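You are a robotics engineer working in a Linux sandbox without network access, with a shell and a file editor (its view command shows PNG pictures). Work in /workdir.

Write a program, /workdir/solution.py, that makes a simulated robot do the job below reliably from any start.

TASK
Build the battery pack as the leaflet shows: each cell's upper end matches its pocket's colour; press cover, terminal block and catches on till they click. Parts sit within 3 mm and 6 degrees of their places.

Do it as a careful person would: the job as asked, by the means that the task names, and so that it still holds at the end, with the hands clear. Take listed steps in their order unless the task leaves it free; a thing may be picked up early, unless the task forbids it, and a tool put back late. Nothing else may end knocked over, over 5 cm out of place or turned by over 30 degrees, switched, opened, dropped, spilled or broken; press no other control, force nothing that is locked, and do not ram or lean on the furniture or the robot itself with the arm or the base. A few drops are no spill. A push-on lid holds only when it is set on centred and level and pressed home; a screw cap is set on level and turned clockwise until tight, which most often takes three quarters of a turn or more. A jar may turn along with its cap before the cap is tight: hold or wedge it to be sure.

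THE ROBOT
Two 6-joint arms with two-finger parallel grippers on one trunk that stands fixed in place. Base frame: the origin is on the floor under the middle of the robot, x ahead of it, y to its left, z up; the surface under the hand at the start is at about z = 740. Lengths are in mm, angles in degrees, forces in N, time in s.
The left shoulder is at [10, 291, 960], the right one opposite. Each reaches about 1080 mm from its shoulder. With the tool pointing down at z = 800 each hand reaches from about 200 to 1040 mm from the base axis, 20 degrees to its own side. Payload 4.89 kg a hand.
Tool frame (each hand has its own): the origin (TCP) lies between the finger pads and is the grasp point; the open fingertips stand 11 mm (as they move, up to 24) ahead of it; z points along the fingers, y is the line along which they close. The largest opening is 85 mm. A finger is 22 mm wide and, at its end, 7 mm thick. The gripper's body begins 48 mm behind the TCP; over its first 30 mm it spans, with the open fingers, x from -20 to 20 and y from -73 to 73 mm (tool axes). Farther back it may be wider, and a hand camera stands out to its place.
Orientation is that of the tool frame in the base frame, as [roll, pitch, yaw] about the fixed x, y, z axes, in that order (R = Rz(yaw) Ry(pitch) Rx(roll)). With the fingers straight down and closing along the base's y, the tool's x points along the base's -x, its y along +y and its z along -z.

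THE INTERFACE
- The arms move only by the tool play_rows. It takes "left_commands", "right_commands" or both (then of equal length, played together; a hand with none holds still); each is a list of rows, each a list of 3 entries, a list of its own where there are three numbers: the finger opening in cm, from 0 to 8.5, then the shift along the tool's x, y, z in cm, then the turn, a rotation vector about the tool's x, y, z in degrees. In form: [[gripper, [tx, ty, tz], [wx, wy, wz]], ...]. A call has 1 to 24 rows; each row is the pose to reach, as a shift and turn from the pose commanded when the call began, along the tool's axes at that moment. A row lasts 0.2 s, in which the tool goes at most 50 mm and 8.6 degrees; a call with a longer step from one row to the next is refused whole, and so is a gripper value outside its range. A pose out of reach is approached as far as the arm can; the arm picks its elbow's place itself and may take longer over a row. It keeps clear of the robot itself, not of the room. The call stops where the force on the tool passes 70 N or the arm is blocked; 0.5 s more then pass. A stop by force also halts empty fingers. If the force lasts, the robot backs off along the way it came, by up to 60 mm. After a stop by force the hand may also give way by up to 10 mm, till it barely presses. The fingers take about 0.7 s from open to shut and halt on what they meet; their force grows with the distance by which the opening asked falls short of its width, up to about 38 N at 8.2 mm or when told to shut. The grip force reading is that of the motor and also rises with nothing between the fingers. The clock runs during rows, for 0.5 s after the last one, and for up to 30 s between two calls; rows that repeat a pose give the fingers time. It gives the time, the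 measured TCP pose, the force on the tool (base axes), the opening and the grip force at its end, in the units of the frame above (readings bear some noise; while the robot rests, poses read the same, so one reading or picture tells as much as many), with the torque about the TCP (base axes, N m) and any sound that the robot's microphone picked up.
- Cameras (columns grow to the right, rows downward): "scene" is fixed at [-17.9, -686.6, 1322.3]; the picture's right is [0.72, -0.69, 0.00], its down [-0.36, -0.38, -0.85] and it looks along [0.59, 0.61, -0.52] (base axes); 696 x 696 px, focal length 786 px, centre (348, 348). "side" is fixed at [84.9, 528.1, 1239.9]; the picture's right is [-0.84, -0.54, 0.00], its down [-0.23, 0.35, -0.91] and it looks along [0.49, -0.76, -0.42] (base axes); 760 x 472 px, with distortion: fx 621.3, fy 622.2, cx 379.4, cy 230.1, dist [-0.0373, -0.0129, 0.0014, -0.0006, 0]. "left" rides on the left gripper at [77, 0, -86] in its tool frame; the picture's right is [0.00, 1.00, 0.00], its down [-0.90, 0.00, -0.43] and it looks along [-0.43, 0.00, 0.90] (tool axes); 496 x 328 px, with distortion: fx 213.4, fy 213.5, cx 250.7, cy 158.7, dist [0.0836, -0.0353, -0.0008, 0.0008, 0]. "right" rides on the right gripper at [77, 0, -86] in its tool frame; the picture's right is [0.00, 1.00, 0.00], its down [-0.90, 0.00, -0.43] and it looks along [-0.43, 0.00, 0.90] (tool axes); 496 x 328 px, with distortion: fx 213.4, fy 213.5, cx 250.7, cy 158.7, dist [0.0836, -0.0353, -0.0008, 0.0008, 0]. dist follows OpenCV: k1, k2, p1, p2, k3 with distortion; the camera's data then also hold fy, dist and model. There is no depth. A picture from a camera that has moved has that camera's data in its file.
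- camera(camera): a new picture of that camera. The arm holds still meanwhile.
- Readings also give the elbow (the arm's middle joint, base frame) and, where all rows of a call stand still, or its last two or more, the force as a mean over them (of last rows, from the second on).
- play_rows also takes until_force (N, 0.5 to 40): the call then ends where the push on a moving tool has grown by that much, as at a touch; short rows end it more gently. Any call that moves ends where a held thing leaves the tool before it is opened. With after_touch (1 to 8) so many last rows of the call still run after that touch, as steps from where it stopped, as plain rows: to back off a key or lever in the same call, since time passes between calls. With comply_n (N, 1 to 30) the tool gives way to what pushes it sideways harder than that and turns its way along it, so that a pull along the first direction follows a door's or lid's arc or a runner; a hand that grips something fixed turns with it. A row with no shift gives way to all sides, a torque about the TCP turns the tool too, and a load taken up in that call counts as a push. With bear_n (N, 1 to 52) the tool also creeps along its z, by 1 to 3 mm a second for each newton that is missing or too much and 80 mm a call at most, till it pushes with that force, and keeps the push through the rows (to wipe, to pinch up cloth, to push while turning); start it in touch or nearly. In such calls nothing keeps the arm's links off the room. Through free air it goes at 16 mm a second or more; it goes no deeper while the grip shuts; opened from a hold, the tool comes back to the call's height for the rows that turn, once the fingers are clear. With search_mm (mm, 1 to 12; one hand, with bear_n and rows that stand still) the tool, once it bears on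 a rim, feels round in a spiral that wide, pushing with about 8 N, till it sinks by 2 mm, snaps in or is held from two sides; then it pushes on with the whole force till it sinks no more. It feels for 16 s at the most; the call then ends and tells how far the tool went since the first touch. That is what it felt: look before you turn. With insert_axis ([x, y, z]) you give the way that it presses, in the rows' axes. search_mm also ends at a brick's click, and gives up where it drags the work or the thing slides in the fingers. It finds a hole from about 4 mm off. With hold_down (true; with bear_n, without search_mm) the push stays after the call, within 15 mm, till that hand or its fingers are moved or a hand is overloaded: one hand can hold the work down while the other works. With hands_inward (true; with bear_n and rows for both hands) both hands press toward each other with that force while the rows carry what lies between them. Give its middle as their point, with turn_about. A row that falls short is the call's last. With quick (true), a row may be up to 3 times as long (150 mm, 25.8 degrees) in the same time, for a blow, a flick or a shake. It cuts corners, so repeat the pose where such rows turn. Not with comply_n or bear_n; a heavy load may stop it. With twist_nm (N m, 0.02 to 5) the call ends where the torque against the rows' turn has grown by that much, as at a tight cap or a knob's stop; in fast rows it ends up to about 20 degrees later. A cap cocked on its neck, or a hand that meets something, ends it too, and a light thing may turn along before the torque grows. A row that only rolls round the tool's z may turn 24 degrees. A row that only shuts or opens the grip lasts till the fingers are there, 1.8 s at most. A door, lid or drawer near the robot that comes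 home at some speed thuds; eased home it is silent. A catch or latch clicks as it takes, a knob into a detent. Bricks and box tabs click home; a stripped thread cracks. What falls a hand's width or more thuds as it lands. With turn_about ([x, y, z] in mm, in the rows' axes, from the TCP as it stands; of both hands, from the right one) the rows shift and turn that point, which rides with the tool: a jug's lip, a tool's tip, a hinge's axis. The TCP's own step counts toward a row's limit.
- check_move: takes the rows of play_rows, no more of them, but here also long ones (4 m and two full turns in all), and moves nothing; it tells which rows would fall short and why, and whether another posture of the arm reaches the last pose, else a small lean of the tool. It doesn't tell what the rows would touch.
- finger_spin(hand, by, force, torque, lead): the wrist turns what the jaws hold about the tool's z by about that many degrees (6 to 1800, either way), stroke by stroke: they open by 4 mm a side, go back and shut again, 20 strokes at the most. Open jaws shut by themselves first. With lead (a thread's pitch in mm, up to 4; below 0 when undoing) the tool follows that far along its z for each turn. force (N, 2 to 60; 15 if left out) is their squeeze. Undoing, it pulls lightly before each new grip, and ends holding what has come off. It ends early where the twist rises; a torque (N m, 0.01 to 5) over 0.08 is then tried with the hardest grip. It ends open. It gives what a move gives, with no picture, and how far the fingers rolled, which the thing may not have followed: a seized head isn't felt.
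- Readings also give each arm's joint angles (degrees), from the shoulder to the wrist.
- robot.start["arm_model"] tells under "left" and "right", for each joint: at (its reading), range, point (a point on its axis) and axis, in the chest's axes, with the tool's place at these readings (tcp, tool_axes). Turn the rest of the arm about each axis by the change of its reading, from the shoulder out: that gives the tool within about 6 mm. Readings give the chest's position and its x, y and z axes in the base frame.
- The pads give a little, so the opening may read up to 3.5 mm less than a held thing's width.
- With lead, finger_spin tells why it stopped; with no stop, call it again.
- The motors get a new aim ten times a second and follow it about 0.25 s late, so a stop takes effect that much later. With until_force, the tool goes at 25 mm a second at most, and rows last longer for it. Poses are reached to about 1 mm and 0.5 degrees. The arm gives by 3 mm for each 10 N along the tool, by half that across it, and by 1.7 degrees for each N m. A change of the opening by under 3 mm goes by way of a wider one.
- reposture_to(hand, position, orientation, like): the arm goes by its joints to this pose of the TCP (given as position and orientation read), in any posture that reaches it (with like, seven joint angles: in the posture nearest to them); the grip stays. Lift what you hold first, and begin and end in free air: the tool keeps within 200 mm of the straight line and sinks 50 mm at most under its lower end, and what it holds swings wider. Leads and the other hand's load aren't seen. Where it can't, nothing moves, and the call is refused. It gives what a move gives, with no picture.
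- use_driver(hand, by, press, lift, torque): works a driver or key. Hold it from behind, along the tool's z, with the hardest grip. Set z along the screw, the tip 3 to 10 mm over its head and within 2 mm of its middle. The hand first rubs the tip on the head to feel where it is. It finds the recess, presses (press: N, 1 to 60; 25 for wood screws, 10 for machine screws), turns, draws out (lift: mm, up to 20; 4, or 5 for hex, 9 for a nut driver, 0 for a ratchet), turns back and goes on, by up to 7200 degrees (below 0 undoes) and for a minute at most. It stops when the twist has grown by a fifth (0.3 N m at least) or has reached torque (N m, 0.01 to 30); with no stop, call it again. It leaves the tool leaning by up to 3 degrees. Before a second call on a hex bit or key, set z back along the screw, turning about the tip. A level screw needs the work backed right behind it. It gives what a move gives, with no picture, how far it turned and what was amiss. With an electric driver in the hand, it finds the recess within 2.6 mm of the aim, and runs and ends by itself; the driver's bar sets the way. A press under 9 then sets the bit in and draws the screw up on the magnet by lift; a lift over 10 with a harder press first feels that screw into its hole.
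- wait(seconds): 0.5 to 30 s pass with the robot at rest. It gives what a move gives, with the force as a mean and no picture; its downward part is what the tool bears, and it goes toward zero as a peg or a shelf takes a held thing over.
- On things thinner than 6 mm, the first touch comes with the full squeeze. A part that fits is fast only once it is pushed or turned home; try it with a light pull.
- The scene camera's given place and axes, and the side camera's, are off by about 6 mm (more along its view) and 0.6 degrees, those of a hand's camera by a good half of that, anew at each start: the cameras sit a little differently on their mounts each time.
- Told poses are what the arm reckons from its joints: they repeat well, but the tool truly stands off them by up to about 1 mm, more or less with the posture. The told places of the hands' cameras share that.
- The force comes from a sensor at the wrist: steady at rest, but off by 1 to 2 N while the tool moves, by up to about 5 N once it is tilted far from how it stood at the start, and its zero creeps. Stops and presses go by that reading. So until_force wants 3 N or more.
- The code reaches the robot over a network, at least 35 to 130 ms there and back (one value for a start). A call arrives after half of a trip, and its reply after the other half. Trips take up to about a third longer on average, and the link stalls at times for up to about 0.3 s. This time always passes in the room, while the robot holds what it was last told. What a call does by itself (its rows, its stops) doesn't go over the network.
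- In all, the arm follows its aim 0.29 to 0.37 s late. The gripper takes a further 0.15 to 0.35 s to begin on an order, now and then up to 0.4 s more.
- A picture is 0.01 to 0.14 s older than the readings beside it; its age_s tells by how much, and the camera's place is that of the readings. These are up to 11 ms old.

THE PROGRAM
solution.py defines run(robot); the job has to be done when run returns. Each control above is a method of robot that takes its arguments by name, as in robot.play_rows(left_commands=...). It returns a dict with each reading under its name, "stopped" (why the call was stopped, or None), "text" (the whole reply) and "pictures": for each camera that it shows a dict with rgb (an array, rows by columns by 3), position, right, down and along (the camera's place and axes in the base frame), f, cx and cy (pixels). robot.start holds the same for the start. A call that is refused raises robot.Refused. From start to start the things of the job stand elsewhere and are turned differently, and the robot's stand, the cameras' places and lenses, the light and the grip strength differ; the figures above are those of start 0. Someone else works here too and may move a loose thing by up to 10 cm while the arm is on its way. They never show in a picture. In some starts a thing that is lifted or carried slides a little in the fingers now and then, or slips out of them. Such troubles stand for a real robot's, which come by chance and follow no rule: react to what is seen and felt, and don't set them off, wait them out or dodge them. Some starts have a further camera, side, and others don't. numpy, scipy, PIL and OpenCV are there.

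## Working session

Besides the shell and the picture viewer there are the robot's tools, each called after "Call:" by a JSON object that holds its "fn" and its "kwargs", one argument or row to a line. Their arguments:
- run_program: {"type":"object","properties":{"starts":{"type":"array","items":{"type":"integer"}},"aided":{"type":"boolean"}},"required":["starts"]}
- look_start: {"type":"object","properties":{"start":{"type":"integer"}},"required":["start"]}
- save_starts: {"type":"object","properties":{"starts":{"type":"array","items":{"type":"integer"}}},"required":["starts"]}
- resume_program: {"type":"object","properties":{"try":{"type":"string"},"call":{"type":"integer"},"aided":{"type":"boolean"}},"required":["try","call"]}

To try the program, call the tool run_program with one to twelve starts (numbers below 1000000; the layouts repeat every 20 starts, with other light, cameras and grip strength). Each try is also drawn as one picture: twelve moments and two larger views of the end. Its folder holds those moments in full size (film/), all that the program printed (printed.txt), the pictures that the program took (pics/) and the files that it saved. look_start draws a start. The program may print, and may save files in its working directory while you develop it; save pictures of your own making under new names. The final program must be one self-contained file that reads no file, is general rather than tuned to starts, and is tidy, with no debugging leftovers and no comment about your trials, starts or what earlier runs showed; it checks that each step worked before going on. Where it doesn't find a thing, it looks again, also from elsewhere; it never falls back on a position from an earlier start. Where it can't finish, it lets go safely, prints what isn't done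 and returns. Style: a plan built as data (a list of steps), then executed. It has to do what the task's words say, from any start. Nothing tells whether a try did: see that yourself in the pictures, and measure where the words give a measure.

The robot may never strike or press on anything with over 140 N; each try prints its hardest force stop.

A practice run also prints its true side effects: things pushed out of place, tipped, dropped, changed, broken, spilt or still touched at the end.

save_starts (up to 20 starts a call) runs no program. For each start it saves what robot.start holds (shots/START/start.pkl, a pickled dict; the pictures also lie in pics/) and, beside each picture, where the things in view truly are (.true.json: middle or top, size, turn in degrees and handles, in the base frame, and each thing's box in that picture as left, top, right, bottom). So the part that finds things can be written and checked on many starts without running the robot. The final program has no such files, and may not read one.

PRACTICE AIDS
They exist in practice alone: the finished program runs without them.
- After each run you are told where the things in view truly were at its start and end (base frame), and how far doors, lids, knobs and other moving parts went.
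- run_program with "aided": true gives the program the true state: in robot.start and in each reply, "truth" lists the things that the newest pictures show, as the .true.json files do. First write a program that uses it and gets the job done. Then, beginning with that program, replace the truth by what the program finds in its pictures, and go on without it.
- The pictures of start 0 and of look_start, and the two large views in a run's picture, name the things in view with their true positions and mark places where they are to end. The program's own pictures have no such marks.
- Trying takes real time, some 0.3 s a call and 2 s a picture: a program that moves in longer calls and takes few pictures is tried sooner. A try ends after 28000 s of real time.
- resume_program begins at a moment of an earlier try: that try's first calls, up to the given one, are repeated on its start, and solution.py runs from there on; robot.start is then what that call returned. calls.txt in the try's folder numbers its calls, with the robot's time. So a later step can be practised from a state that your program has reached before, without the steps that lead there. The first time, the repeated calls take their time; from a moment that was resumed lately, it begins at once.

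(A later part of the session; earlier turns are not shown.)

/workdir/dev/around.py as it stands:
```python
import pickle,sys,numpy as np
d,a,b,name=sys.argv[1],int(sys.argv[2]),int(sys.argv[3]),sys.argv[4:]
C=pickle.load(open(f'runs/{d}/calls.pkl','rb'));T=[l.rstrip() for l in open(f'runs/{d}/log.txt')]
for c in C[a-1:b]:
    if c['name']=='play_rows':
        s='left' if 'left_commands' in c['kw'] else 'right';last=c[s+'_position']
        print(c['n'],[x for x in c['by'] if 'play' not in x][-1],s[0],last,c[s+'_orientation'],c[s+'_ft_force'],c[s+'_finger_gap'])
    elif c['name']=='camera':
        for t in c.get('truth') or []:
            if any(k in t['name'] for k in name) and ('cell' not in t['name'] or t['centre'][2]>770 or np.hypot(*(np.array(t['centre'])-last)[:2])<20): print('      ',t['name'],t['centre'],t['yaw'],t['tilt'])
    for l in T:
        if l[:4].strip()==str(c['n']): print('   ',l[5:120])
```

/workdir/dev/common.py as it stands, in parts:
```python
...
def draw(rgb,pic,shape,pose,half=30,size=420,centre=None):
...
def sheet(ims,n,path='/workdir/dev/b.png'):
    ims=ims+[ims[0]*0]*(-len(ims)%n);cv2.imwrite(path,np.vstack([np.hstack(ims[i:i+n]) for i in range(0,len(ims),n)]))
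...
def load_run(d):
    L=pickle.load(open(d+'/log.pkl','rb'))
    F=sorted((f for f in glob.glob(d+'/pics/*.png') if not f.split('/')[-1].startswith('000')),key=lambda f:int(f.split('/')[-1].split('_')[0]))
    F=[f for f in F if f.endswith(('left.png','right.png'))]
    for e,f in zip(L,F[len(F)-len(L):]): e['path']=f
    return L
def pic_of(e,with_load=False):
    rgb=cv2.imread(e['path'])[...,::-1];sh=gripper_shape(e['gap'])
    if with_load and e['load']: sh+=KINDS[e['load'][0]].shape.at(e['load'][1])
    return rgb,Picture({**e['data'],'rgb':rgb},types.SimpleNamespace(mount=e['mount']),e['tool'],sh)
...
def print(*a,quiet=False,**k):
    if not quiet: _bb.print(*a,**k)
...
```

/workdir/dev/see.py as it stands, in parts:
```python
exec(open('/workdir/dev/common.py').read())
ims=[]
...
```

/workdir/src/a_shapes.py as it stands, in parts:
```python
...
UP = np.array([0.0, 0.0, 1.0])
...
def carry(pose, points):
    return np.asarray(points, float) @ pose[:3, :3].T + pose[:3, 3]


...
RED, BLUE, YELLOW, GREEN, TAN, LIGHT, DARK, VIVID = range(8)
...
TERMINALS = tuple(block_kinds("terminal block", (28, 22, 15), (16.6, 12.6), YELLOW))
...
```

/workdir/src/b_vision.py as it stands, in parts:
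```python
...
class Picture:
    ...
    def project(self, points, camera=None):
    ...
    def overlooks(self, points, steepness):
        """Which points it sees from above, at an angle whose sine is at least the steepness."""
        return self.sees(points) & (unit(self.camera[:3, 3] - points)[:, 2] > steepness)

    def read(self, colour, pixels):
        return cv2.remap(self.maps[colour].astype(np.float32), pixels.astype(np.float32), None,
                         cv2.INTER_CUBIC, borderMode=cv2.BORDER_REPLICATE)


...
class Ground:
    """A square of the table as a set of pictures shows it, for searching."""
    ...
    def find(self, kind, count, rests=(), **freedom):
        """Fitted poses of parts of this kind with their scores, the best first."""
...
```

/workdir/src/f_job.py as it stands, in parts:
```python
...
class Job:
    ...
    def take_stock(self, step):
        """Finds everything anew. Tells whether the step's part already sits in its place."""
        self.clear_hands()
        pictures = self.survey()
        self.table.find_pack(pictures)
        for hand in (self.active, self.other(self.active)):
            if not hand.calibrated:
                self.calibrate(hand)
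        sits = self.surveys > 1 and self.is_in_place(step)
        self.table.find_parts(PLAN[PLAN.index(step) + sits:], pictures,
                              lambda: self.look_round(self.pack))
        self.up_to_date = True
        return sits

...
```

Call:
{"fn": "run_program", "kwargs": {
  "starts": [100,101,102,103,104,105,106,107,108,109]
}}

```text
start 100: the program ran to its end; ended at 800 s after 444 calls; force stops 0; side effects: none; picture: runs/017_start100/film.png
truly, at the start (base frame, mm): battery shell middle [466.0, -115.0, 767.0], turned 11.0 degrees; battery cell middle [524.0, -45.0, 761.0], turned 152.0 degrees; battery cell middle [650.0, -32.0, 761.0], turned 125.0 degrees; battery cell middle [420.0, 71.0, 761.0], turned 26.0 degrees; battery cell middle [426.0, -29.0, 761.0], turned 83.0 degrees; battery cell middle [577.0, 32.0, 761.0], turned 108.0 degrees; battery cell middle [600.0, -20.0, 761.0], turned -91.0 degrees; battery cell middle [484.0, 25.0, 761.0], turned 72.0 degrees; battery cell middle [649.0, 47.0, 761.0], turned -85.0 degrees; battery cell middle [596.0, 125.0, 761.0], turned 104.0 degrees; battery cell middle [300.0, -258.0, 761.0], turned 124.0 degrees; link plate middle [570.0, -395.0, 747.0], turned -21.0 degrees; battery cover middle [488.0, -245.0, 777.0], turned 57.0 degrees; terminal block middle [293.0, -205.0, 747.0], turned 120.0 degrees; release catch middle [620.0, -254.0, 749.0], turned 167.0 degrees; release catch middle [378.0, -302.0, 749.0], turned -24.0 degrees
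truly, at the end (base frame, mm): battery shell middle [464.0, -117.0, 767.0], turned 11.0 degrees; battery cell middle [487.0, -99.0, 765.0], turned -166.0 degrees; battery cell middle [440.0, -135.0, 765.0], turned 119.0 degrees; battery cell middle [491.0, -124.0, 765.0], turned -148.0 degrees; battery cell middle [436.0, -110.0, 765.0], turned 109.0 degrees; battery cell middle [461.0, -104.0, 765.0], turned 120.0 degrees; battery cell middle [415.0, -140.0, 765.0], turned -68.0 degrees; battery cell middle [410.0, -114.0, 765.0], turned 68.0 degrees; battery cell middle [466.0, -130.0, 765.0], turned -63.0 degrees; battery cell middle [512.0, -94.0, 765.0], turned 40.0 degrees; battery cell middle [517.0, -119.0, 765.0], turned 120.0 degrees; link plate middle [463.0, -116.0, 794.0], turned 12.0 degrees; battery cover middle [464.0, -117.0, 805.0], turned 12.0 degrees; terminal block middle [464.0, -117.0, 842.0], turned 12.0 degrees; release catch middle [417.0, -126.0, 814.0], turned -167.0 degrees; release catch middle [510.0, -107.0, 814.0], turned 12.0 degrees
 444 The battery pack is built.

start 101: the program ran to its end; ended at 766 s after 421 calls; force stops 0; side effects: none; picture: runs/017_start101/film.png
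truly, at the start (base frame, mm): battery shell middle [586.0, -108.0, 767.0], turned -81.0 degrees; battery cell middle [631.0, 103.0, 761.0], turned -39.0 degrees; battery cell middle [694.0, -54.0, 761.0], turned 69.0 degrees; battery cell middle [416.0, 32.0, 761.0], turned 140.0 degrees; battery cell middle [362.0, -195.0, 761.0], turned -89.0 degrees; battery cell middle [595.0, 36.0, 761.0], turned 82.0 degrees; battery cell middle [509.0, -66.0, 761.0], turned -93.0 degrees; battery cell middle [647.0, -11.0, 761.0], turned 91.0 degrees; battery cell middle [390.0, -104.0, 761.0], turned -47.0 degrees; battery cell middle [525.0, 146.0, 761.0], turned 106.0 degrees; battery cell middle [405.0, -171.0, 761.0], turned -51.0 degrees; link plate middle [437.0, -301.0, 747.0], turned 79.0 degrees; battery cover middle [670.0, -188.0, 777.0], turned 91.0 degrees; terminal block middle [455.0, -200.0, 747.0], turned 153.0 degrees; release catch middle [540.0, -235.0, 749.0], turned -105.0 degrees; release catch middle [552.0, 91.0, 749.0], turned -31.0 degrees
truly, at the end (base frame, mm): battery shell middle [587.0, -109.0, 767.0], turned -81.0 degrees; battery cell middle [573.0, -110.0, 765.0], turned -113.0 degrees; battery cell middle [569.0, -85.0, 765.0], turned 154.0 degrees; battery cell middle [604.0, -133.0, 765.0], turned -136.0 degrees; battery cell middle [583.0, -163.0, 765.0], turned -3.0 degrees; battery cell middle [591.0, -55.0, 765.0], turned 167.0 degrees; battery cell middle [565.0, -59.0, 765.0], turned -161.0 degrees; battery cell middle [608.0, -158.0, 765.0], turned 25.0 degrees; battery cell middle [596.0, -80.0, 765.0], turned -121.0 degrees; battery cell middle [600.0, -106.0, 765.0], turned 24.0 degrees; battery cell middle [578.0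, -136.0, 765.0], turned -21.0 degrees; link plate middle [587.0, -109.0, 794.0], turned -80.0 degrees; battery cover middle [587.0, -109.0, 805.0], turned 99.0 degrees; terminal block middle [587.0, -109.0, 842.0], turned 99.0 degrees; release catch middle [594.0, -155.0, 814.0], turned 99.0 degrees; release catch middle [579.0, -62.0, 814.0], turned -80.0 degrees
 421 The battery pack is built.

start 102: the program ran to its end; ended at 724 s after 417 calls; force stops 0; side effects: none; picture: runs/017_start102/film.png
truly, at the start (base frame, mm): battery shell middle [568.0, 79.0, 767.0], turned 9.0 degrees; battery cell middle [383.0, -93.0, 761.0], turned -10.0 degrees; battery cell middle [585.0, 218.0, 761.0], turned 76.0 degrees; battery cell middle [541.0, 154.0, 761.0], turned 114.0 degrees; battery cell middle [475.0, -29.0, 761.0], turned 117.0 degrees; battery cell middle [486.0, 209.0, 761.0], turned 71.0 degrees; battery cell middle [652.0, -6.0, 761.0], turned -10.0 degrees; battery cell middle [395.0, 57.0, 761.0], turned 91.0 degrees; battery cell middle [419.0, 5.0, 761.0], turned 96.0 degrees; battery cell middle [535.0, 239.0, 761.0], turned 112.0 degrees; battery cell middle [439.0, 124.0, 761.0], turned -2.0 degrees; link plate middle [452.0, -146.0, 747.0], turned -106.0 degrees; battery cover middle [574.0, -159.0, 777.0], turned -123.0 degrees; terminal block middle [560.0, -27.0, 747.0], turned -154.0 degrees; release catch middle [383.0, -184.0, 749.0], turned -155.0 degrees; release catch middle [456.0, -258.0, 749.0], turned -169.0 degrees
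truly, at the end (base frame, mm): battery shell middle [566.0, 78.0, 767.0], turned 9.0 degrees; battery cell middle [538.0, 86.0, 765.0], turned 14.0 degrees; battery cell middle [512.0, 82.0, 765.0], turned 70.0 degrees; battery cell middle [517.0, 57.0, 765.0], turned 139.0 degrees; battery cell middle [589.0, 95.0, 765.0], turned 110.0 degrees; battery cell middle [542.0, 60.0, 765.0], turned 68.0 degrees; battery cell middle [594.0, 69.0, 765.0], turned -118.0 degrees; battery cell middle [616.0, 98.0, 765.0], turned 125.0 degrees; battery cell middle [568.0, 64.0, 765.0], turned 113.0 degrees; battery cell middle [564.0, 90.0, 765.0], turned 121.0 degrees; battery cell middle [619.0, 73.0, 765.0], turned -16.0 degrees; link plate middle [566.0, 78.0, 794.0], turned -171.0 degrees; battery cover middle [566.0, 78.0, 805.0], turned -171.0 degrees; terminal block middle [566.0, 78.0, 842.0], turned -171.0 degrees; release catch middle [520.0, 71.0, 814.0], turned -171.0 degrees; release catch middle [613.0, 85.0, 814.0], turned -171.0 degrees
 417 The battery pack is built.

start 103: the program ran to its end; ended at 847 s after 465 calls; force stops 0; side effects: none; picture: runs/017_start103/film.png
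truly, at the start (base frame, mm): battery shell middle [381.0, -77.0, 767.0], turned -111.0 degrees; battery cell middle [362.0, 40.0, 761.0], turned -75.0 degrees; battery cell middle [607.0, 217.0, 761.0], turned 99.0 degrees; battery cell middle [428.0, 195.0, 761.0], turned -44.0 degrees; battery cell middle [418.0, 103.0, 761.0], turned 43.0 degrees; battery cell middle [538.0, 231.0, 761.0], turned 98.0 degrees; battery cell middle [297.0, 222.0, 761.0], turned -84.0 degrees; battery cell middle [347.0, 158.0, 761.0], turned 103.0 degrees; battery cell middle [383.0, 211.0, 761.0], turned -99.0 degrees; battery cell middle [444.0, 148.0, 761.0], turned 88.0 degrees; battery cell middle [560.0, 124.0, 761.0], turned 165.0 degrees; link plate middle [571.0, 3.0, 747.0], turned -106.0 degrees; battery cover middle [523.0, -162.0, 777.0], turned -47.0 degrees; terminal block middle [256.0, 19.0, 747.0], turned 26.0 degrees; release catch middle [489.0, 69.0, 749.0], turned -113.0 degrees; release catch middle [314.0, -184.0, 749.0], turned -7.0 degrees
truly, at the end (base frame, mm): battery shell middle [381.0, -79.0, 767.0], turned -112.0 degrees; battery cell middle [359.0, -99.0, 765.0], turned 49.0 degrees; battery cell middle [412.0, -35.0, 765.0], turned 152.0 degrees; battery cell middle [349.0, -123.0, 765.0], turned 10.0 degrees; battery cell middle [383.0, -108.0, 765.0], turned 96.0 degrees; battery cell middle [392.0, -84.0, 765.0], turned 166.0 degrees; battery cell middle [389.0, -25.0, 765.0], turned 7.0 degrees; battery cell middle [374.0, -133.0, 765.0], turned -175.0 degrees; battery cell middle [369.0, -75.0, 765.0], turned -33.0 degrees; battery cell middle [378.0, -50.0, 765.0], turned 139.0 degrees; battery cell middle [403.0, -60.0, 765.0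], turned -112.0 degrees; link plate middle [380.0, -79.0, 794.0], turned -112.0 degrees; battery cover middle [381.0, -79.0, 805.0], turned -112.0 degrees; terminal block middle [381.0, -79.0, 842.0], turned 69.0 degrees; release catch middle [398.0, -35.0, 814.0], turned -112.0 degrees; release catch middle [363.0, -123.0, 814.0], turned -112.0 degrees
 117 cell 4: the cell, red end up slipped out of the fingers
 465 The battery pack is built.

start 104: the program ran to its end; ended at 936 s after 499 calls; force stops 0; side effects: none; picture: runs/017_start104/film.png
truly, at the start (base frame, mm): battery shell middle [507.0, -93.0, 767.0], turned -158.0 degrees; battery cell middle [430.0, 126.0, 761.0], turned -31.0 degrees; battery cell middle [617.0, 64.0, 761.0], turned 67.0 degrees; battery cell middle [346.0, 29.0, 761.0], turned -72.0 degrees; battery cell middle [444.0, -231.0, 761.0], turned 156.0 degrees; battery cell middle [538.0, -7.0, 761.0], turned 120.0 degrees; battery cell middle [639.0, -96.0, 761.0], turned 34.0 degrees; battery cell middle [398.0, 13.0, 761.0], turned 83.0 degrees; battery cell middle [404.0, -278.0, 761.0], turned -180.0 degrees; battery cell middle [485.0, -3.0, 761.0], turned 124.0 degrees; battery cell middle [655.0, -13.0, 761.0], turned 157.0 degrees; link plate middle [384.0, -390.0, 747.0], turned 157.0 degrees; battery cover middle [523.0, -248.0, 777.0], turned -92.0 degrees; terminal block middle [374.0, -89.0, 747.0], turned -86.0 degrees; release catch middle [620.0, -177.0, 749.0], turned 56.0 degrees; release catch middle [706.0, -338.0, 749.0], turned 156.0 degrees
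truly, at the end (base frame, mm): battery shell middle [506.0, -95.0, 767.0], turned -153.0 degrees; battery cell middle [489.0, -118.0, 765.0], turned -19.0 degrees; battery cell middle [523.0, -71.0, 765.0], turned 78.0 degrees; battery cell middle [535.0, -95.0, 765.0], turned -30.0 degrees; battery cell middle [477.0, -95.0, 765.0], turned -74.0 degrees; battery cell middle [512.0, -107.0, 765.0], turned 147.0 degrees; battery cell middle [547.0, -60.0, 765.0], turned 76.0 degrees; battery cell middle [465.0, -131.0, 765.0], turned 125.0 degrees; battery cell middle [454.0, -107.0, 765.0], turned -167.0 degrees; battery cell middle [559.0, -82.0, 765.0], turned 136.0 degrees; battery cell middle [500.0, -83.0, 765.0], turned -176.0 degrees; link plate middle [507.0, -94.0, 794.0], turned -153.0 degrees; battery cover middle [506.0, -95.0, 805.0], turned -153.0 degrees; terminal block middle [506.0, -95.0, 842.0], turned -153.0 degrees; release catch middle [548.0, -73.0, 814.0], turned 27.0 degrees; release catch middle [464.0, -116.0, 814.0], turned 27.0 degrees
  88 cell 3: the cell, blue end up is not where it was seen
 293 cell 9: the cell, blue end up is not seen in its place
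 499 The battery pack is built.

start 105: the program ran to its end; ended at 752 s after 424 calls; force stops 0; side effects: none; picture: runs/017_start105/film.png
truly, at the start (base frame, mm): battery shell middle [341.0, 79.0, 767.0], turned -162.0 degrees; battery cell middle [608.0, 86.0, 761.0], turned -128.0 degrees; battery cell middle [528.0, 31.0, 761.0], turned 101.0 degrees; battery cell middle [432.0, -106.0, 761.0], turned -50.0 degrees; battery cell middle [264.0, 166.0, 761.0], turned 137.0 degrees; battery cell middle [552.0, 136.0, 761.0], turned 115.0 degrees; battery cell middle [483.0, 12.0, 761.0], turned 95.0 degrees; battery cell middle [463.0, 60.0, 761.0], turned 56.0 degrees; battery cell middle [363.0, -64.0, 761.0], turned 143.0 degrees; battery cell middle [357.0, 169.0, 761.0], turned 127.0 degrees; battery cell middle [452.0, 130.0, 761.0], turned 146.0 degrees; link plate middle [332.0, -289.0, 747.0], turned -160.0 degrees; battery cover middle [577.0, -175.0, 777.0], turned -152.0 degrees; terminal block middle [331.0, -114.0, 747.0], turned 105.0 degrees; release catch middle [452.0, -199.0, 749.0], turned -128.0 degrees; release catch middle [593.0, 23.0, 749.0], turned -165.0 degrees
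truly, at the end (base frame, mm): battery shell middle [341.0, 79.0, 767.0], turned -162.0 degrees; battery cell middle [312.0, 83.0, 765.0], turned -22.0 degrees; battery cell middle [394.0, 83.0, 765.0], turned 104.0 degrees; battery cell middle [336.0, 91.0, 765.0], turned -39.0 degrees; battery cell middle [320.0, 59.0, 765.0], turned 146.0 degrees; battery cell middle [361.0, 99.0, 765.0], turned 121.0 degrees; battery cell middle [370.0, 75.0, 765.0], turned 128.0 degrees; battery cell middle [344.0, 66.0, 765.0], turned 74.0 degrees; battery cell middle [286.0, 75.0, 765.0], turned 150.0 degrees; battery cell middle [294.0, 50.0, 765.0], turned 159.0 degrees; battery cell middle [386.0, 107.0, 765.0], turned 179.0 degrees; link plate middle [341.0, 79.0, 794.0], turned -162.0 degrees; battery cover middle [341.0, 79.0, 805.0], turned -163.0 degrees; terminal block middle [341.0, 79.0, 842.0], turned 17.0 degrees; release catch middle [296.0, 65.0, 814.0], turned -162.0 degrees; release catch middle [385.0, 93.0, 814.0], turned -163.0 degrees
 424 The battery pack is built.

start 106: the program ran to its end; ended at 746 s after 431 calls; force stops 0; side effects: none; picture: runs/017_start106/film.png
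truly, at the start (base frame, mm): battery shell middle [627.0, 71.0, 767.0], turned 15.0 degrees; battery cell middle [495.0, 169.0, 761.0], turned -103.0 degrees; battery cell middle [619.0, 246.0, 761.0], turned 99.0 degrees; battery cell middle [692.0, 197.0, 761.0], turned 14.0 degrees; battery cell middle [608.0, -15.0, 761.0], turned 41.0 degrees; battery cell middle [608.0, 153.0, 761.0], turned 119.0 degrees; battery cell middle [522.0, 96.0, 761.0], turned 109.0 degrees; battery cell middle [556.0, 180.0, 761.0], turned 66.0 degrees; battery cell middle [506.0, 304.0, 761.0], turned -63.0 degrees; battery cell middle [570.0, 252.0, 761.0], turned 82.0 degrees; battery cell middle [401.0, 16.0, 761.0], turned -37.0 degrees; link plate middle [606.0, -176.0, 747.0], turned 89.0 degrees; battery cover middle [427.0, -78.0, 777.0], turned -178.0 degrees; terminal block middle [711.0, -16.0, 747.0], turned 63.0 degrees; release catch middle [505.0, -219.0, 749.0], turned -21.0 degrees; release catch middle [682.0, -135.0, 749.0], turned 49.0 degrees
truly, at the end (base frame, mm): battery shell middle [625.0, 70.0, 767.0], turned 15.0 degrees; battery cell middle [654.0, 64.0, 765.0], turned 24.0 degrees; battery cell middle [621.0, 83.0, 765.0], turned 115.0 degrees; battery cell middle [647.0, 89.0, 765.0], turned 14.0 degrees; battery cell middle [629.0, 57.0, 765.0], turned 53.0 degrees; battery cell middle [571.0, 69.0, 765.0], turned 119.0 degrees; battery cell middle [596.0, 75.0, 765.0], turned 138.0 degrees; battery cell middle [672.0, 96.0, 765.0], turned 97.0 degrees; battery cell middle [679.0, 71.0, 765.0], turned -54.0 degrees; battery cell middle [603.0, 50.0, 765.0], turned 78.0 degrees; battery cell middle [578.0, 43.0, 765.0], turned -1.0 degrees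; link plate middle [625.0, 70.0, 794.0], turned 15.0 degrees; battery cover middle [625.0, 70.0, 805.0], turned -165.0 degrees; terminal block middle [625.0, 70.0, 842.0], turned 15.0 degrees; release catch middle [671.0, 82.0, 814.0], turned 15.0 degrees; release catch middle [580.0, 58.0, 814.0], turned 16.0 degrees
 431 The battery pack is built.

start 107: the program ran to its end; ended at 788 s after 445 calls; force stops 0; side effects: none; picture: runs/017_start107/film.png
truly, at the start (base frame, mm): battery shell middle [443.0, -37.0, 767.0], turned 177.0 degrees; battery cell middle [586.0, 65.0, 761.0], turned 14.0 degrees; battery cell middle [663.0, 72.0, 761.0], turned 71.0 degrees; battery cell middle [372.0, 94.0, 761.0], turned -104.0 degrees; battery cell middle [585.0, 12.0, 761.0], turned -59.0 degrees; battery cell middle [580.0, 179.0, 761.0], turned 79.0 degrees; battery cell middle [688.0, -32.0, 761.0], turned 6.0 degrees; battery cell middle [532.0, 37.0, 761.0], turned 111.0 degrees; battery cell middle [330.0, 7.0, 761.0], turned 152.0 degrees; battery cell middle [499.0, 256.0, 761.0], turned 116.0 degrees; battery cell middle [423.0, 183.0, 761.0], turned 164.0 degrees; link plate middle [361.0, -203.0, 747.0], turned -119.0 degrees; battery cover middle [568.0, -191.0, 777.0], turned -81.0 degrees; terminal block middle [678.0, -245.0, 747.0], turned -92.0 degrees; release catch middle [620.0, -29.0, 749.0], turned -95.0 degrees; release catch middle [661.0, -194.0, 749.0], turned 115.0 degrees
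truly, at the end (base frame, mm): battery shell middle [441.0, -37.0, 767.0], turned 177.0 degrees; battery cell middle [414.0, -49.0, 765.0], turned -4.0 degrees; battery cell middle [388.0, -48.0, 765.0], turned 83.0 degrees; battery cell middle [467.0, -51.0, 765.0], turned -91.0 degrees; battery cell middle [494.0, -26.0, 765.0], turned -42.0 degrees; battery cell middle [441.0, -50.0, 765.0], turned 76.0 degrees; battery cell middle [415.0, -23.0, 765.0], turned 113.0 degrees; battery cell middle [493.0, -52.0, 765.0], turned 80.0 degrees; battery cell middle [442.0, -24.0, 765.0], turned 141.0 degrees; battery cell middle [468.0, -25.0, 765.0], turned 102.0 degrees; battery cell middle [390.0, -22.0, 765.0], turned 153.0 degrees; link plate middle [441.0, -36.0, 794.0], turned 177.0 degrees; battery cover middle [441.0, -37.0, 805.0], turned -3.0 degrees; terminal block middle [441.0, -37.0, 842.0], turned -3.0 degrees; release catch middle [394.0, -35.0, 814.0], turned -3.0 degrees; release catch middle [488.0, -39.0, 814.0], turned 177.0 degrees
  49 cell 1: the cell, blue end up is not where it was seen
 445 The battery pack is built.

start 108: the program ran to its end; ended at 881 s after 487 calls; force stops 0; side effects: none; picture: runs/017_start108/film.png
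truly, at the start (base frame, mm): battery shell middle [753.0, -42.0, 767.0], turned -99.0 degrees; battery cell middle [695.0, 93.0, 761.0], turned -170.0 degrees; battery cell middle [861.0, 187.0, 761.0], turned 57.0 degrees; battery cell middle [877.0, 17.0, 761.0], turned 60.0 degrees; battery cell middle [647.0, -3.0, 761.0], turned -46.0 degrees; battery cell middle [739.0, 149.0, 761.0], turned 57.0 degrees; battery cell middle [567.0, 59.0, 761.0], turned 170.0 degrees; battery cell middle [771.0, 101.0, 761.0], turned 74.0 degrees; battery cell middle [836.0, 66.0, 761.0], turned -100.0 degrees; battery cell middle [649.0, 116.0, 761.0], turned 92.0 degrees; battery cell middle [926.0, -11.0, 761.0], turned -90.0 degrees; link plate middle [885.0, -268.0, 747.0], turned 42.0 degrees; battery cover middle [865.0, -112.0, 777.0], turned -103.0 degrees; terminal block middle [637.0, -291.0, 747.0], turned -147.0 degrees; release catch middle [602.0, -107.0, 749.0], turned 161.0 degrees; release catch middle [592.0, -157.0, 749.0], turned -70.0 degrees
truly, at the end (base frame, mm): battery shell middle [804.0, -70.0, 767.0], turned -99.0 degrees; battery cell middle [799.0, -16.0, 765.0], turned 108.0 degrees; battery cell middle [795.0, -43.0, 765.0], turned 121.0 degrees; battery cell middle [787.0, -94.0, 765.0], turned -4.0 degrees; battery cell middle [813.0, -98.0, 765.0], turned 21.0 degrees; battery cell middle [810.0, -123.0, 765.0], turned -41.0 degrees; battery cell middle [822.0, -46.0, 765.0], turned 86.0 degrees; battery cell middle [817.0, -73.0, 765.0], turned 156.0 degrees; battery cell middle [791.0, -69.0, 765.0], turned -20.0 degrees; battery cell middle [825.0, -20.0, 765.0], turned 158.0 degrees; battery cell middle [783.0, -120.0, 765.0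], turned -33.0 degrees; link plate middle [804.0, -71.0, 794.0], turned 81.0 degrees; battery cover middle [804.0, -70.0, 805.0], turned -99.0 degrees; terminal block middle [804.0, -70.0, 842.0], turned -99.0 degrees; release catch middle [797.0, -117.0, 814.0], turned -99.0 degrees; release catch middle [811.0, -24.0, 814.0], turned -99.0 degrees
  33 cell 1: the shell is no longer where it was seen
 487 The battery pack is built.

start 109: the program ran to its end; ended at 743 s after 422 calls; force stops 0; side effects: none; picture: runs/017_start109/film.png
truly, at the start (base frame, mm): battery shell middle [504.0, -54.0, 767.0], turned 2.0 degrees; battery cell middle [395.0, -5.0, 761.0], turned -131.0 degrees; battery cell middle [595.0, 56.0, 761.0], turned 93.0 degrees; battery cell middle [626.0, -88.0, 761.0], turned -126.0 degrees; battery cell middle [690.0, 199.0, 761.0], turned 115.0 degrees; battery cell middle [542.0, 121.0, 761.0], turned 82.0 degrees; battery cell middle [613.0, -26.0, 761.0], turned 131.0 degrees; battery cell middle [476.0, 40.0, 761.0], turned 69.0 degrees; battery cell middle [381.0, 102.0, 761.0], turned -173.0 degrees; battery cell middle [421.0, 68.0, 761.0], turned 96.0 degrees; battery cell middle [422.0, 146.0, 761.0], turned 21.0 degrees; link plate middle [393.0, -245.0, 747.0], turned -72.0 degrees; battery cover middle [658.0, -317.0, 777.0], turned 78.0 degrees; terminal block middle [577.0, -233.0, 747.0], turned -140.0 degrees; release catch middle [564.0, -312.0, 749.0], turned -34.0 degrees; release catch middle [494.0, -154.0, 749.0], turned 43.0 degrees
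truly, at the end (base frame, mm): battery shell middle [505.0, -53.0, 767.0], turned 3.0 degrees; battery cell middle [478.0, -41.0, 765.0], turned -113.0 degrees; battery cell middle [557.0, -38.0, 765.0], turned 110.0 degrees; battery cell middle [531.0, -65.0, 765.0], turned -104.0 degrees; battery cell middle [558.0, -64.0, 765.0], turned 179.0 degrees; battery cell middle [452.0, -43.0, 765.0], turned 68.0 degrees; battery cell middle [531.0, -39.0, 765.0], turned 118.0 degrees; battery cell middle [504.0, -41.0, 765.0], turned 71.0 degrees; battery cell middle [505.0, -67.0, 765.0], turned -163.0 degrees; battery cell middle [480.0, -67.0, 765.0], turned 91.0 degrees; battery cell middle [453.0, -68.0, 765.0], turned 36.0 degrees; link plate middle [506.0, -54.0, 794.0], turned 2.0 degrees; battery cover middle [505.0, -53.0, 805.0], turned 2.0 degrees; terminal block middle [505.0, -53.0, 842.0], turned -179.0 degrees; release catch middle [458.0, -55.0, 814.0], turned 2.0 degrees; release catch middle [552.0, -52.0, 814.0], turned 2.0 degrees
 422 The battery pack is built.
```

```bash
cd /workdir; python3 dev/ev.py runs/017* | grep -v "is built" | cut -c1-120; python3 dev/around.py 017_start104 281 293 x; cat > dev/polar.py <<'E'
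exec(open('/workdir/dev/common.py').read())
ims=[]
for d in sys.argv[1:]:
    L=load_run(d);e=[e for e in L if e['by']=='is_in_place' and len(e['done'])==9][-1];r,p=pic_of(e)
    u,v=np.meshgrid(np.arange(-95,95,.5),np.arange(-60,60,.5));P=carry(e['pack'],np.c_[u.ravel(),-v.ravel(),0*u.ravel()+40])
    im=cv2.remap(r[...,::-1].copy(),p.project(P).reshape(*u.shape,2).astype(np.float32),None,cv2.INTER_CUBIC);cv2.putText(im,d.split('start')[-1],(5,20),0,.7,(0,255,255),2);ims.append(im)
sheet(ims,4)
E
python3 dev/polar.py runs/017*
```

```text
# runs/017_start100
246 pack 0.58 [ 465. -116.] 1.3 right pack
# runs/017_start101
156 pack 0.57 [ 586. -109.] 0.5 right pack
245 pack 0.55 [ 586. -109.] 0.4 right pack
# runs/017_start102
# runs/017_start103
117    > heard: thud | stopped in row 9 (left hand): the held thing left the tool; the commanded pose is now the m
117 cell 4: the cell, red end up slipped out of the fingers @l [373, -1, 884] install/travel/move
238 held 0.91 3.4 21.7
# runs/017_start104
88 pick 0.0 [538.  -7.] 0.0 left cell, blue end up
88 cell 3: the cell, blue end up is not where it was seen @l [551, -8, 854] take/travel/move
118 extra terminal block on its side 0.61 [259. 414. 740.] [0. 0.]
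289 searched [-2.4  2.2 10.3] 0
293 cell 9: the cell, blue end up is not seen in its place @l [492, -80, 853] is_in_place/travel/move
323 extra terminal block on its side 0.65 [ 259. -388.  740.] [0. 0.]
323 extra terminal block on its side 0.61 [ 260. -389.  740.] [0. 0.]
418    > heard: pop
424 home terminal block [-0.3  0.2 -0.8] {'snap': 2, 'pop': 1} @r [505, -95, 874] make_fast/press_home/feel
# runs/017_start105
285 held 0.91 2.1 14.0
# runs/017_start106
# runs/017_start107
46 extra terminal block on its side 0.77 [ 257. -328.  740.] [0. 0.]
46 extra terminal block on its side 0.74 [ 257. -299.  740.] [0. 0.]
46 extra terminal block on its side 0.65 [ 257. -328.  740.] [0. 0.]
46 extra terminal block on its side 0.62 [ 257. -299.  740.] [0. 0.]
49 pick 0.0 [533.  37.] 0.0 left cell, blue end up
49 cell 1: the cell, blue end up is not where it was seen @l [544, 37, 854] take/travel/move
# runs/017_start108
33 cell 1: the shell is no longer where it was seen @r [745, -46, 856] calibrate/travel/move
481 searched [-0.2 -0.2 -0.8] 1
# runs/017_start109
293 searched [ 0.1 -0.3  0. ] 0
340 held 0.75 3.0 22.1
    chose the pack -137.84 left [473. -38. 884.] [ 0. -0. 37.]
282 move l [473.4, -37.5, 883.8] [179.9, -0.2, -142.9] [-0.8, 0.4, 0.4] 22.1
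    held 0.92 0.2 22.1
    pack 0.76 [506. -94.] 0.7 left pack
284 move l [476.6, -92.3, 883.4] [-179.9, 0.1, -142.9] [-0.5, 0.6, 0.5] 22.1
285 feel l [475.7, -91.2, 831.3] [-179.9, 0.0, -142.9] [-1.1, 0.5, 0.7] 22.1
286 move l [476.5, -91.9, 827.1] [179.7, 0.0, -143.3] [-1.0, 0.3, 0.4] 22.1
287 feel l [476.3, -92.5, 815.9] [179.7, 0.0, -143.3] [-0.9, 0.1, 0.3] 22.1
    down [ 0.3 -0.5 17.8] 0
288 press l [473.7, -91.5, 808.2] [-178.6, -0.4, -144.5] [-0.4, -3.8, 8.2] 22.1
       > the left tool went since the first touch: [-2.4, 0.7, -2.6]
289 press l [473.6, -89.8, 808.4] [-179.0, -0.5, -144.2] [0.6, -2.0, 3.1] 22.1
    searched [-2.4  2.2 10.3] 0
290 set_fingers l [473.7, -89.6, 809.1] [-178.8, -0.5, -144.2] [-0.4, -0.4, 1.0] 29.1
291 move l [472.9, -89.4, 837.0] [-179.6, -0.1, -144.2] [-0.5, 0.6, 0.3] 28.9
292 move l [491.5, -79.9, 853.3] [180.0, -0.2, -143.2] [-0.8, 0.2, 0.7] 28.9
    check 0.89 [2.3 3.3]
    cell 9: the cell, blue end up is not seen in its place
```

View /workdir/dev/b.png

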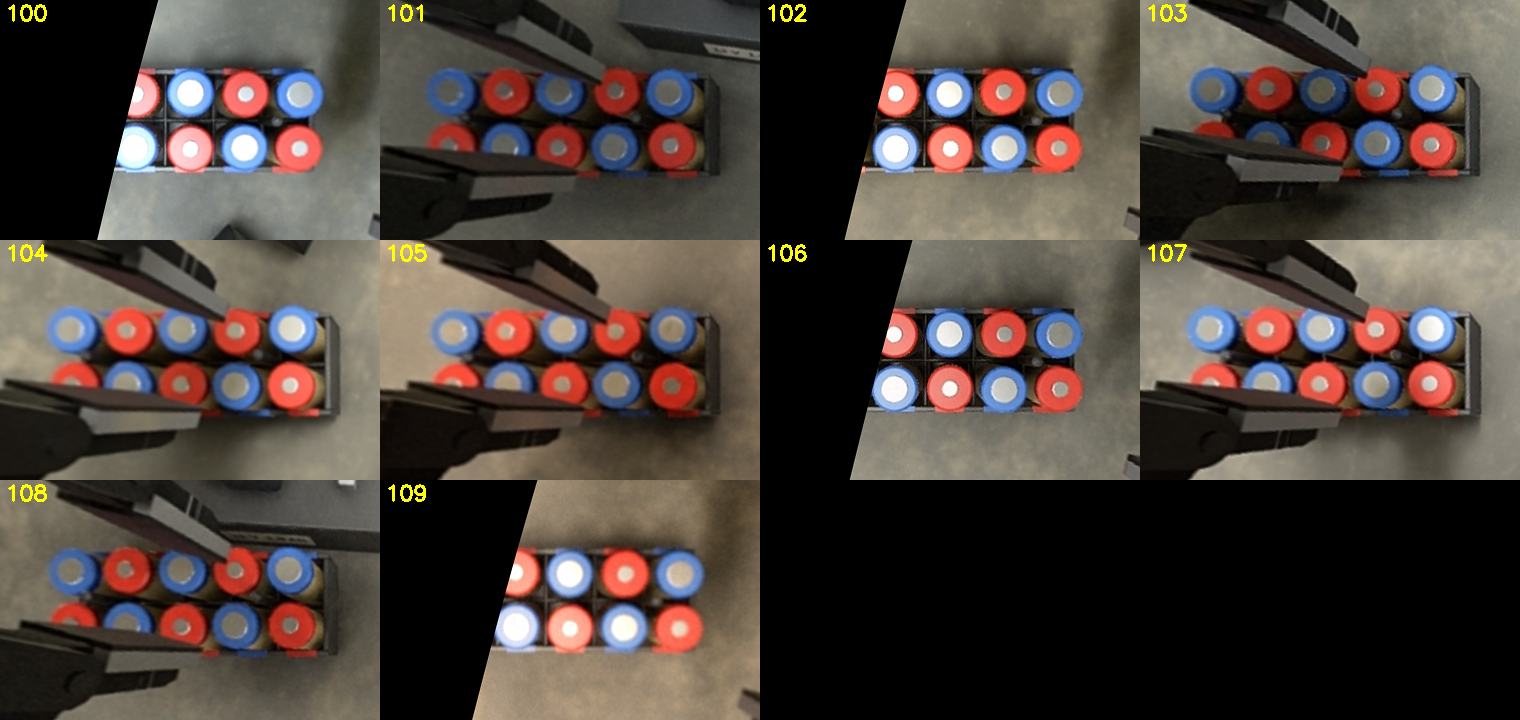

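```bash
cd /workdir && grep "found terminal" runs/017*/log.txt | awk '{print $6}' | tr '\n' ' '; cat > /tmp/a.py <<'E'
exec(open('/workdir/dev/common.py').read())
L=load_run('runs/017_start107');M={e['side']:e['mount'] for e in L}
S=[e for e in L if e['by']=='survey'][:12]
for e in S:e['mount']=M[e['side']]
P=[pic_of(e) for e in S];g=Ground([p[1] for p in P],(580,0),500)
s,k,pose=max(((s,k,p) for k in TERMINALS[1:3] for p,s in g.find(k,7)),key=lambda x:x[0]);print(s,k.size,pose[:2,3])
near=[p for p in P if p[1].overlooks(carry(pose,[15*UP]),.6)[0]]
ims=[draw(r,p,k.shape,pose,25,300) for r,p in near]
ims+=[draw(np.dstack([p.maps[YELLOW].astype(np.float32)*2]*3).clip(0,255).astype(np.uint8),p,k.shape,pose,25,300) for r,p in near]
sheet(ims,len(ims))
E
python3 /tmp/a.py
```

```text
0.73 0.81 0.8 0.82 0.85 0.85 0.85 0.84 0.87 0.86 0.89 0.92 0.85 0.85 0.7685185185185185 (np.float64(15.0), np.float64(22.0), np.float64(28.0)) [ 257.29348723 -327.55026038]
```

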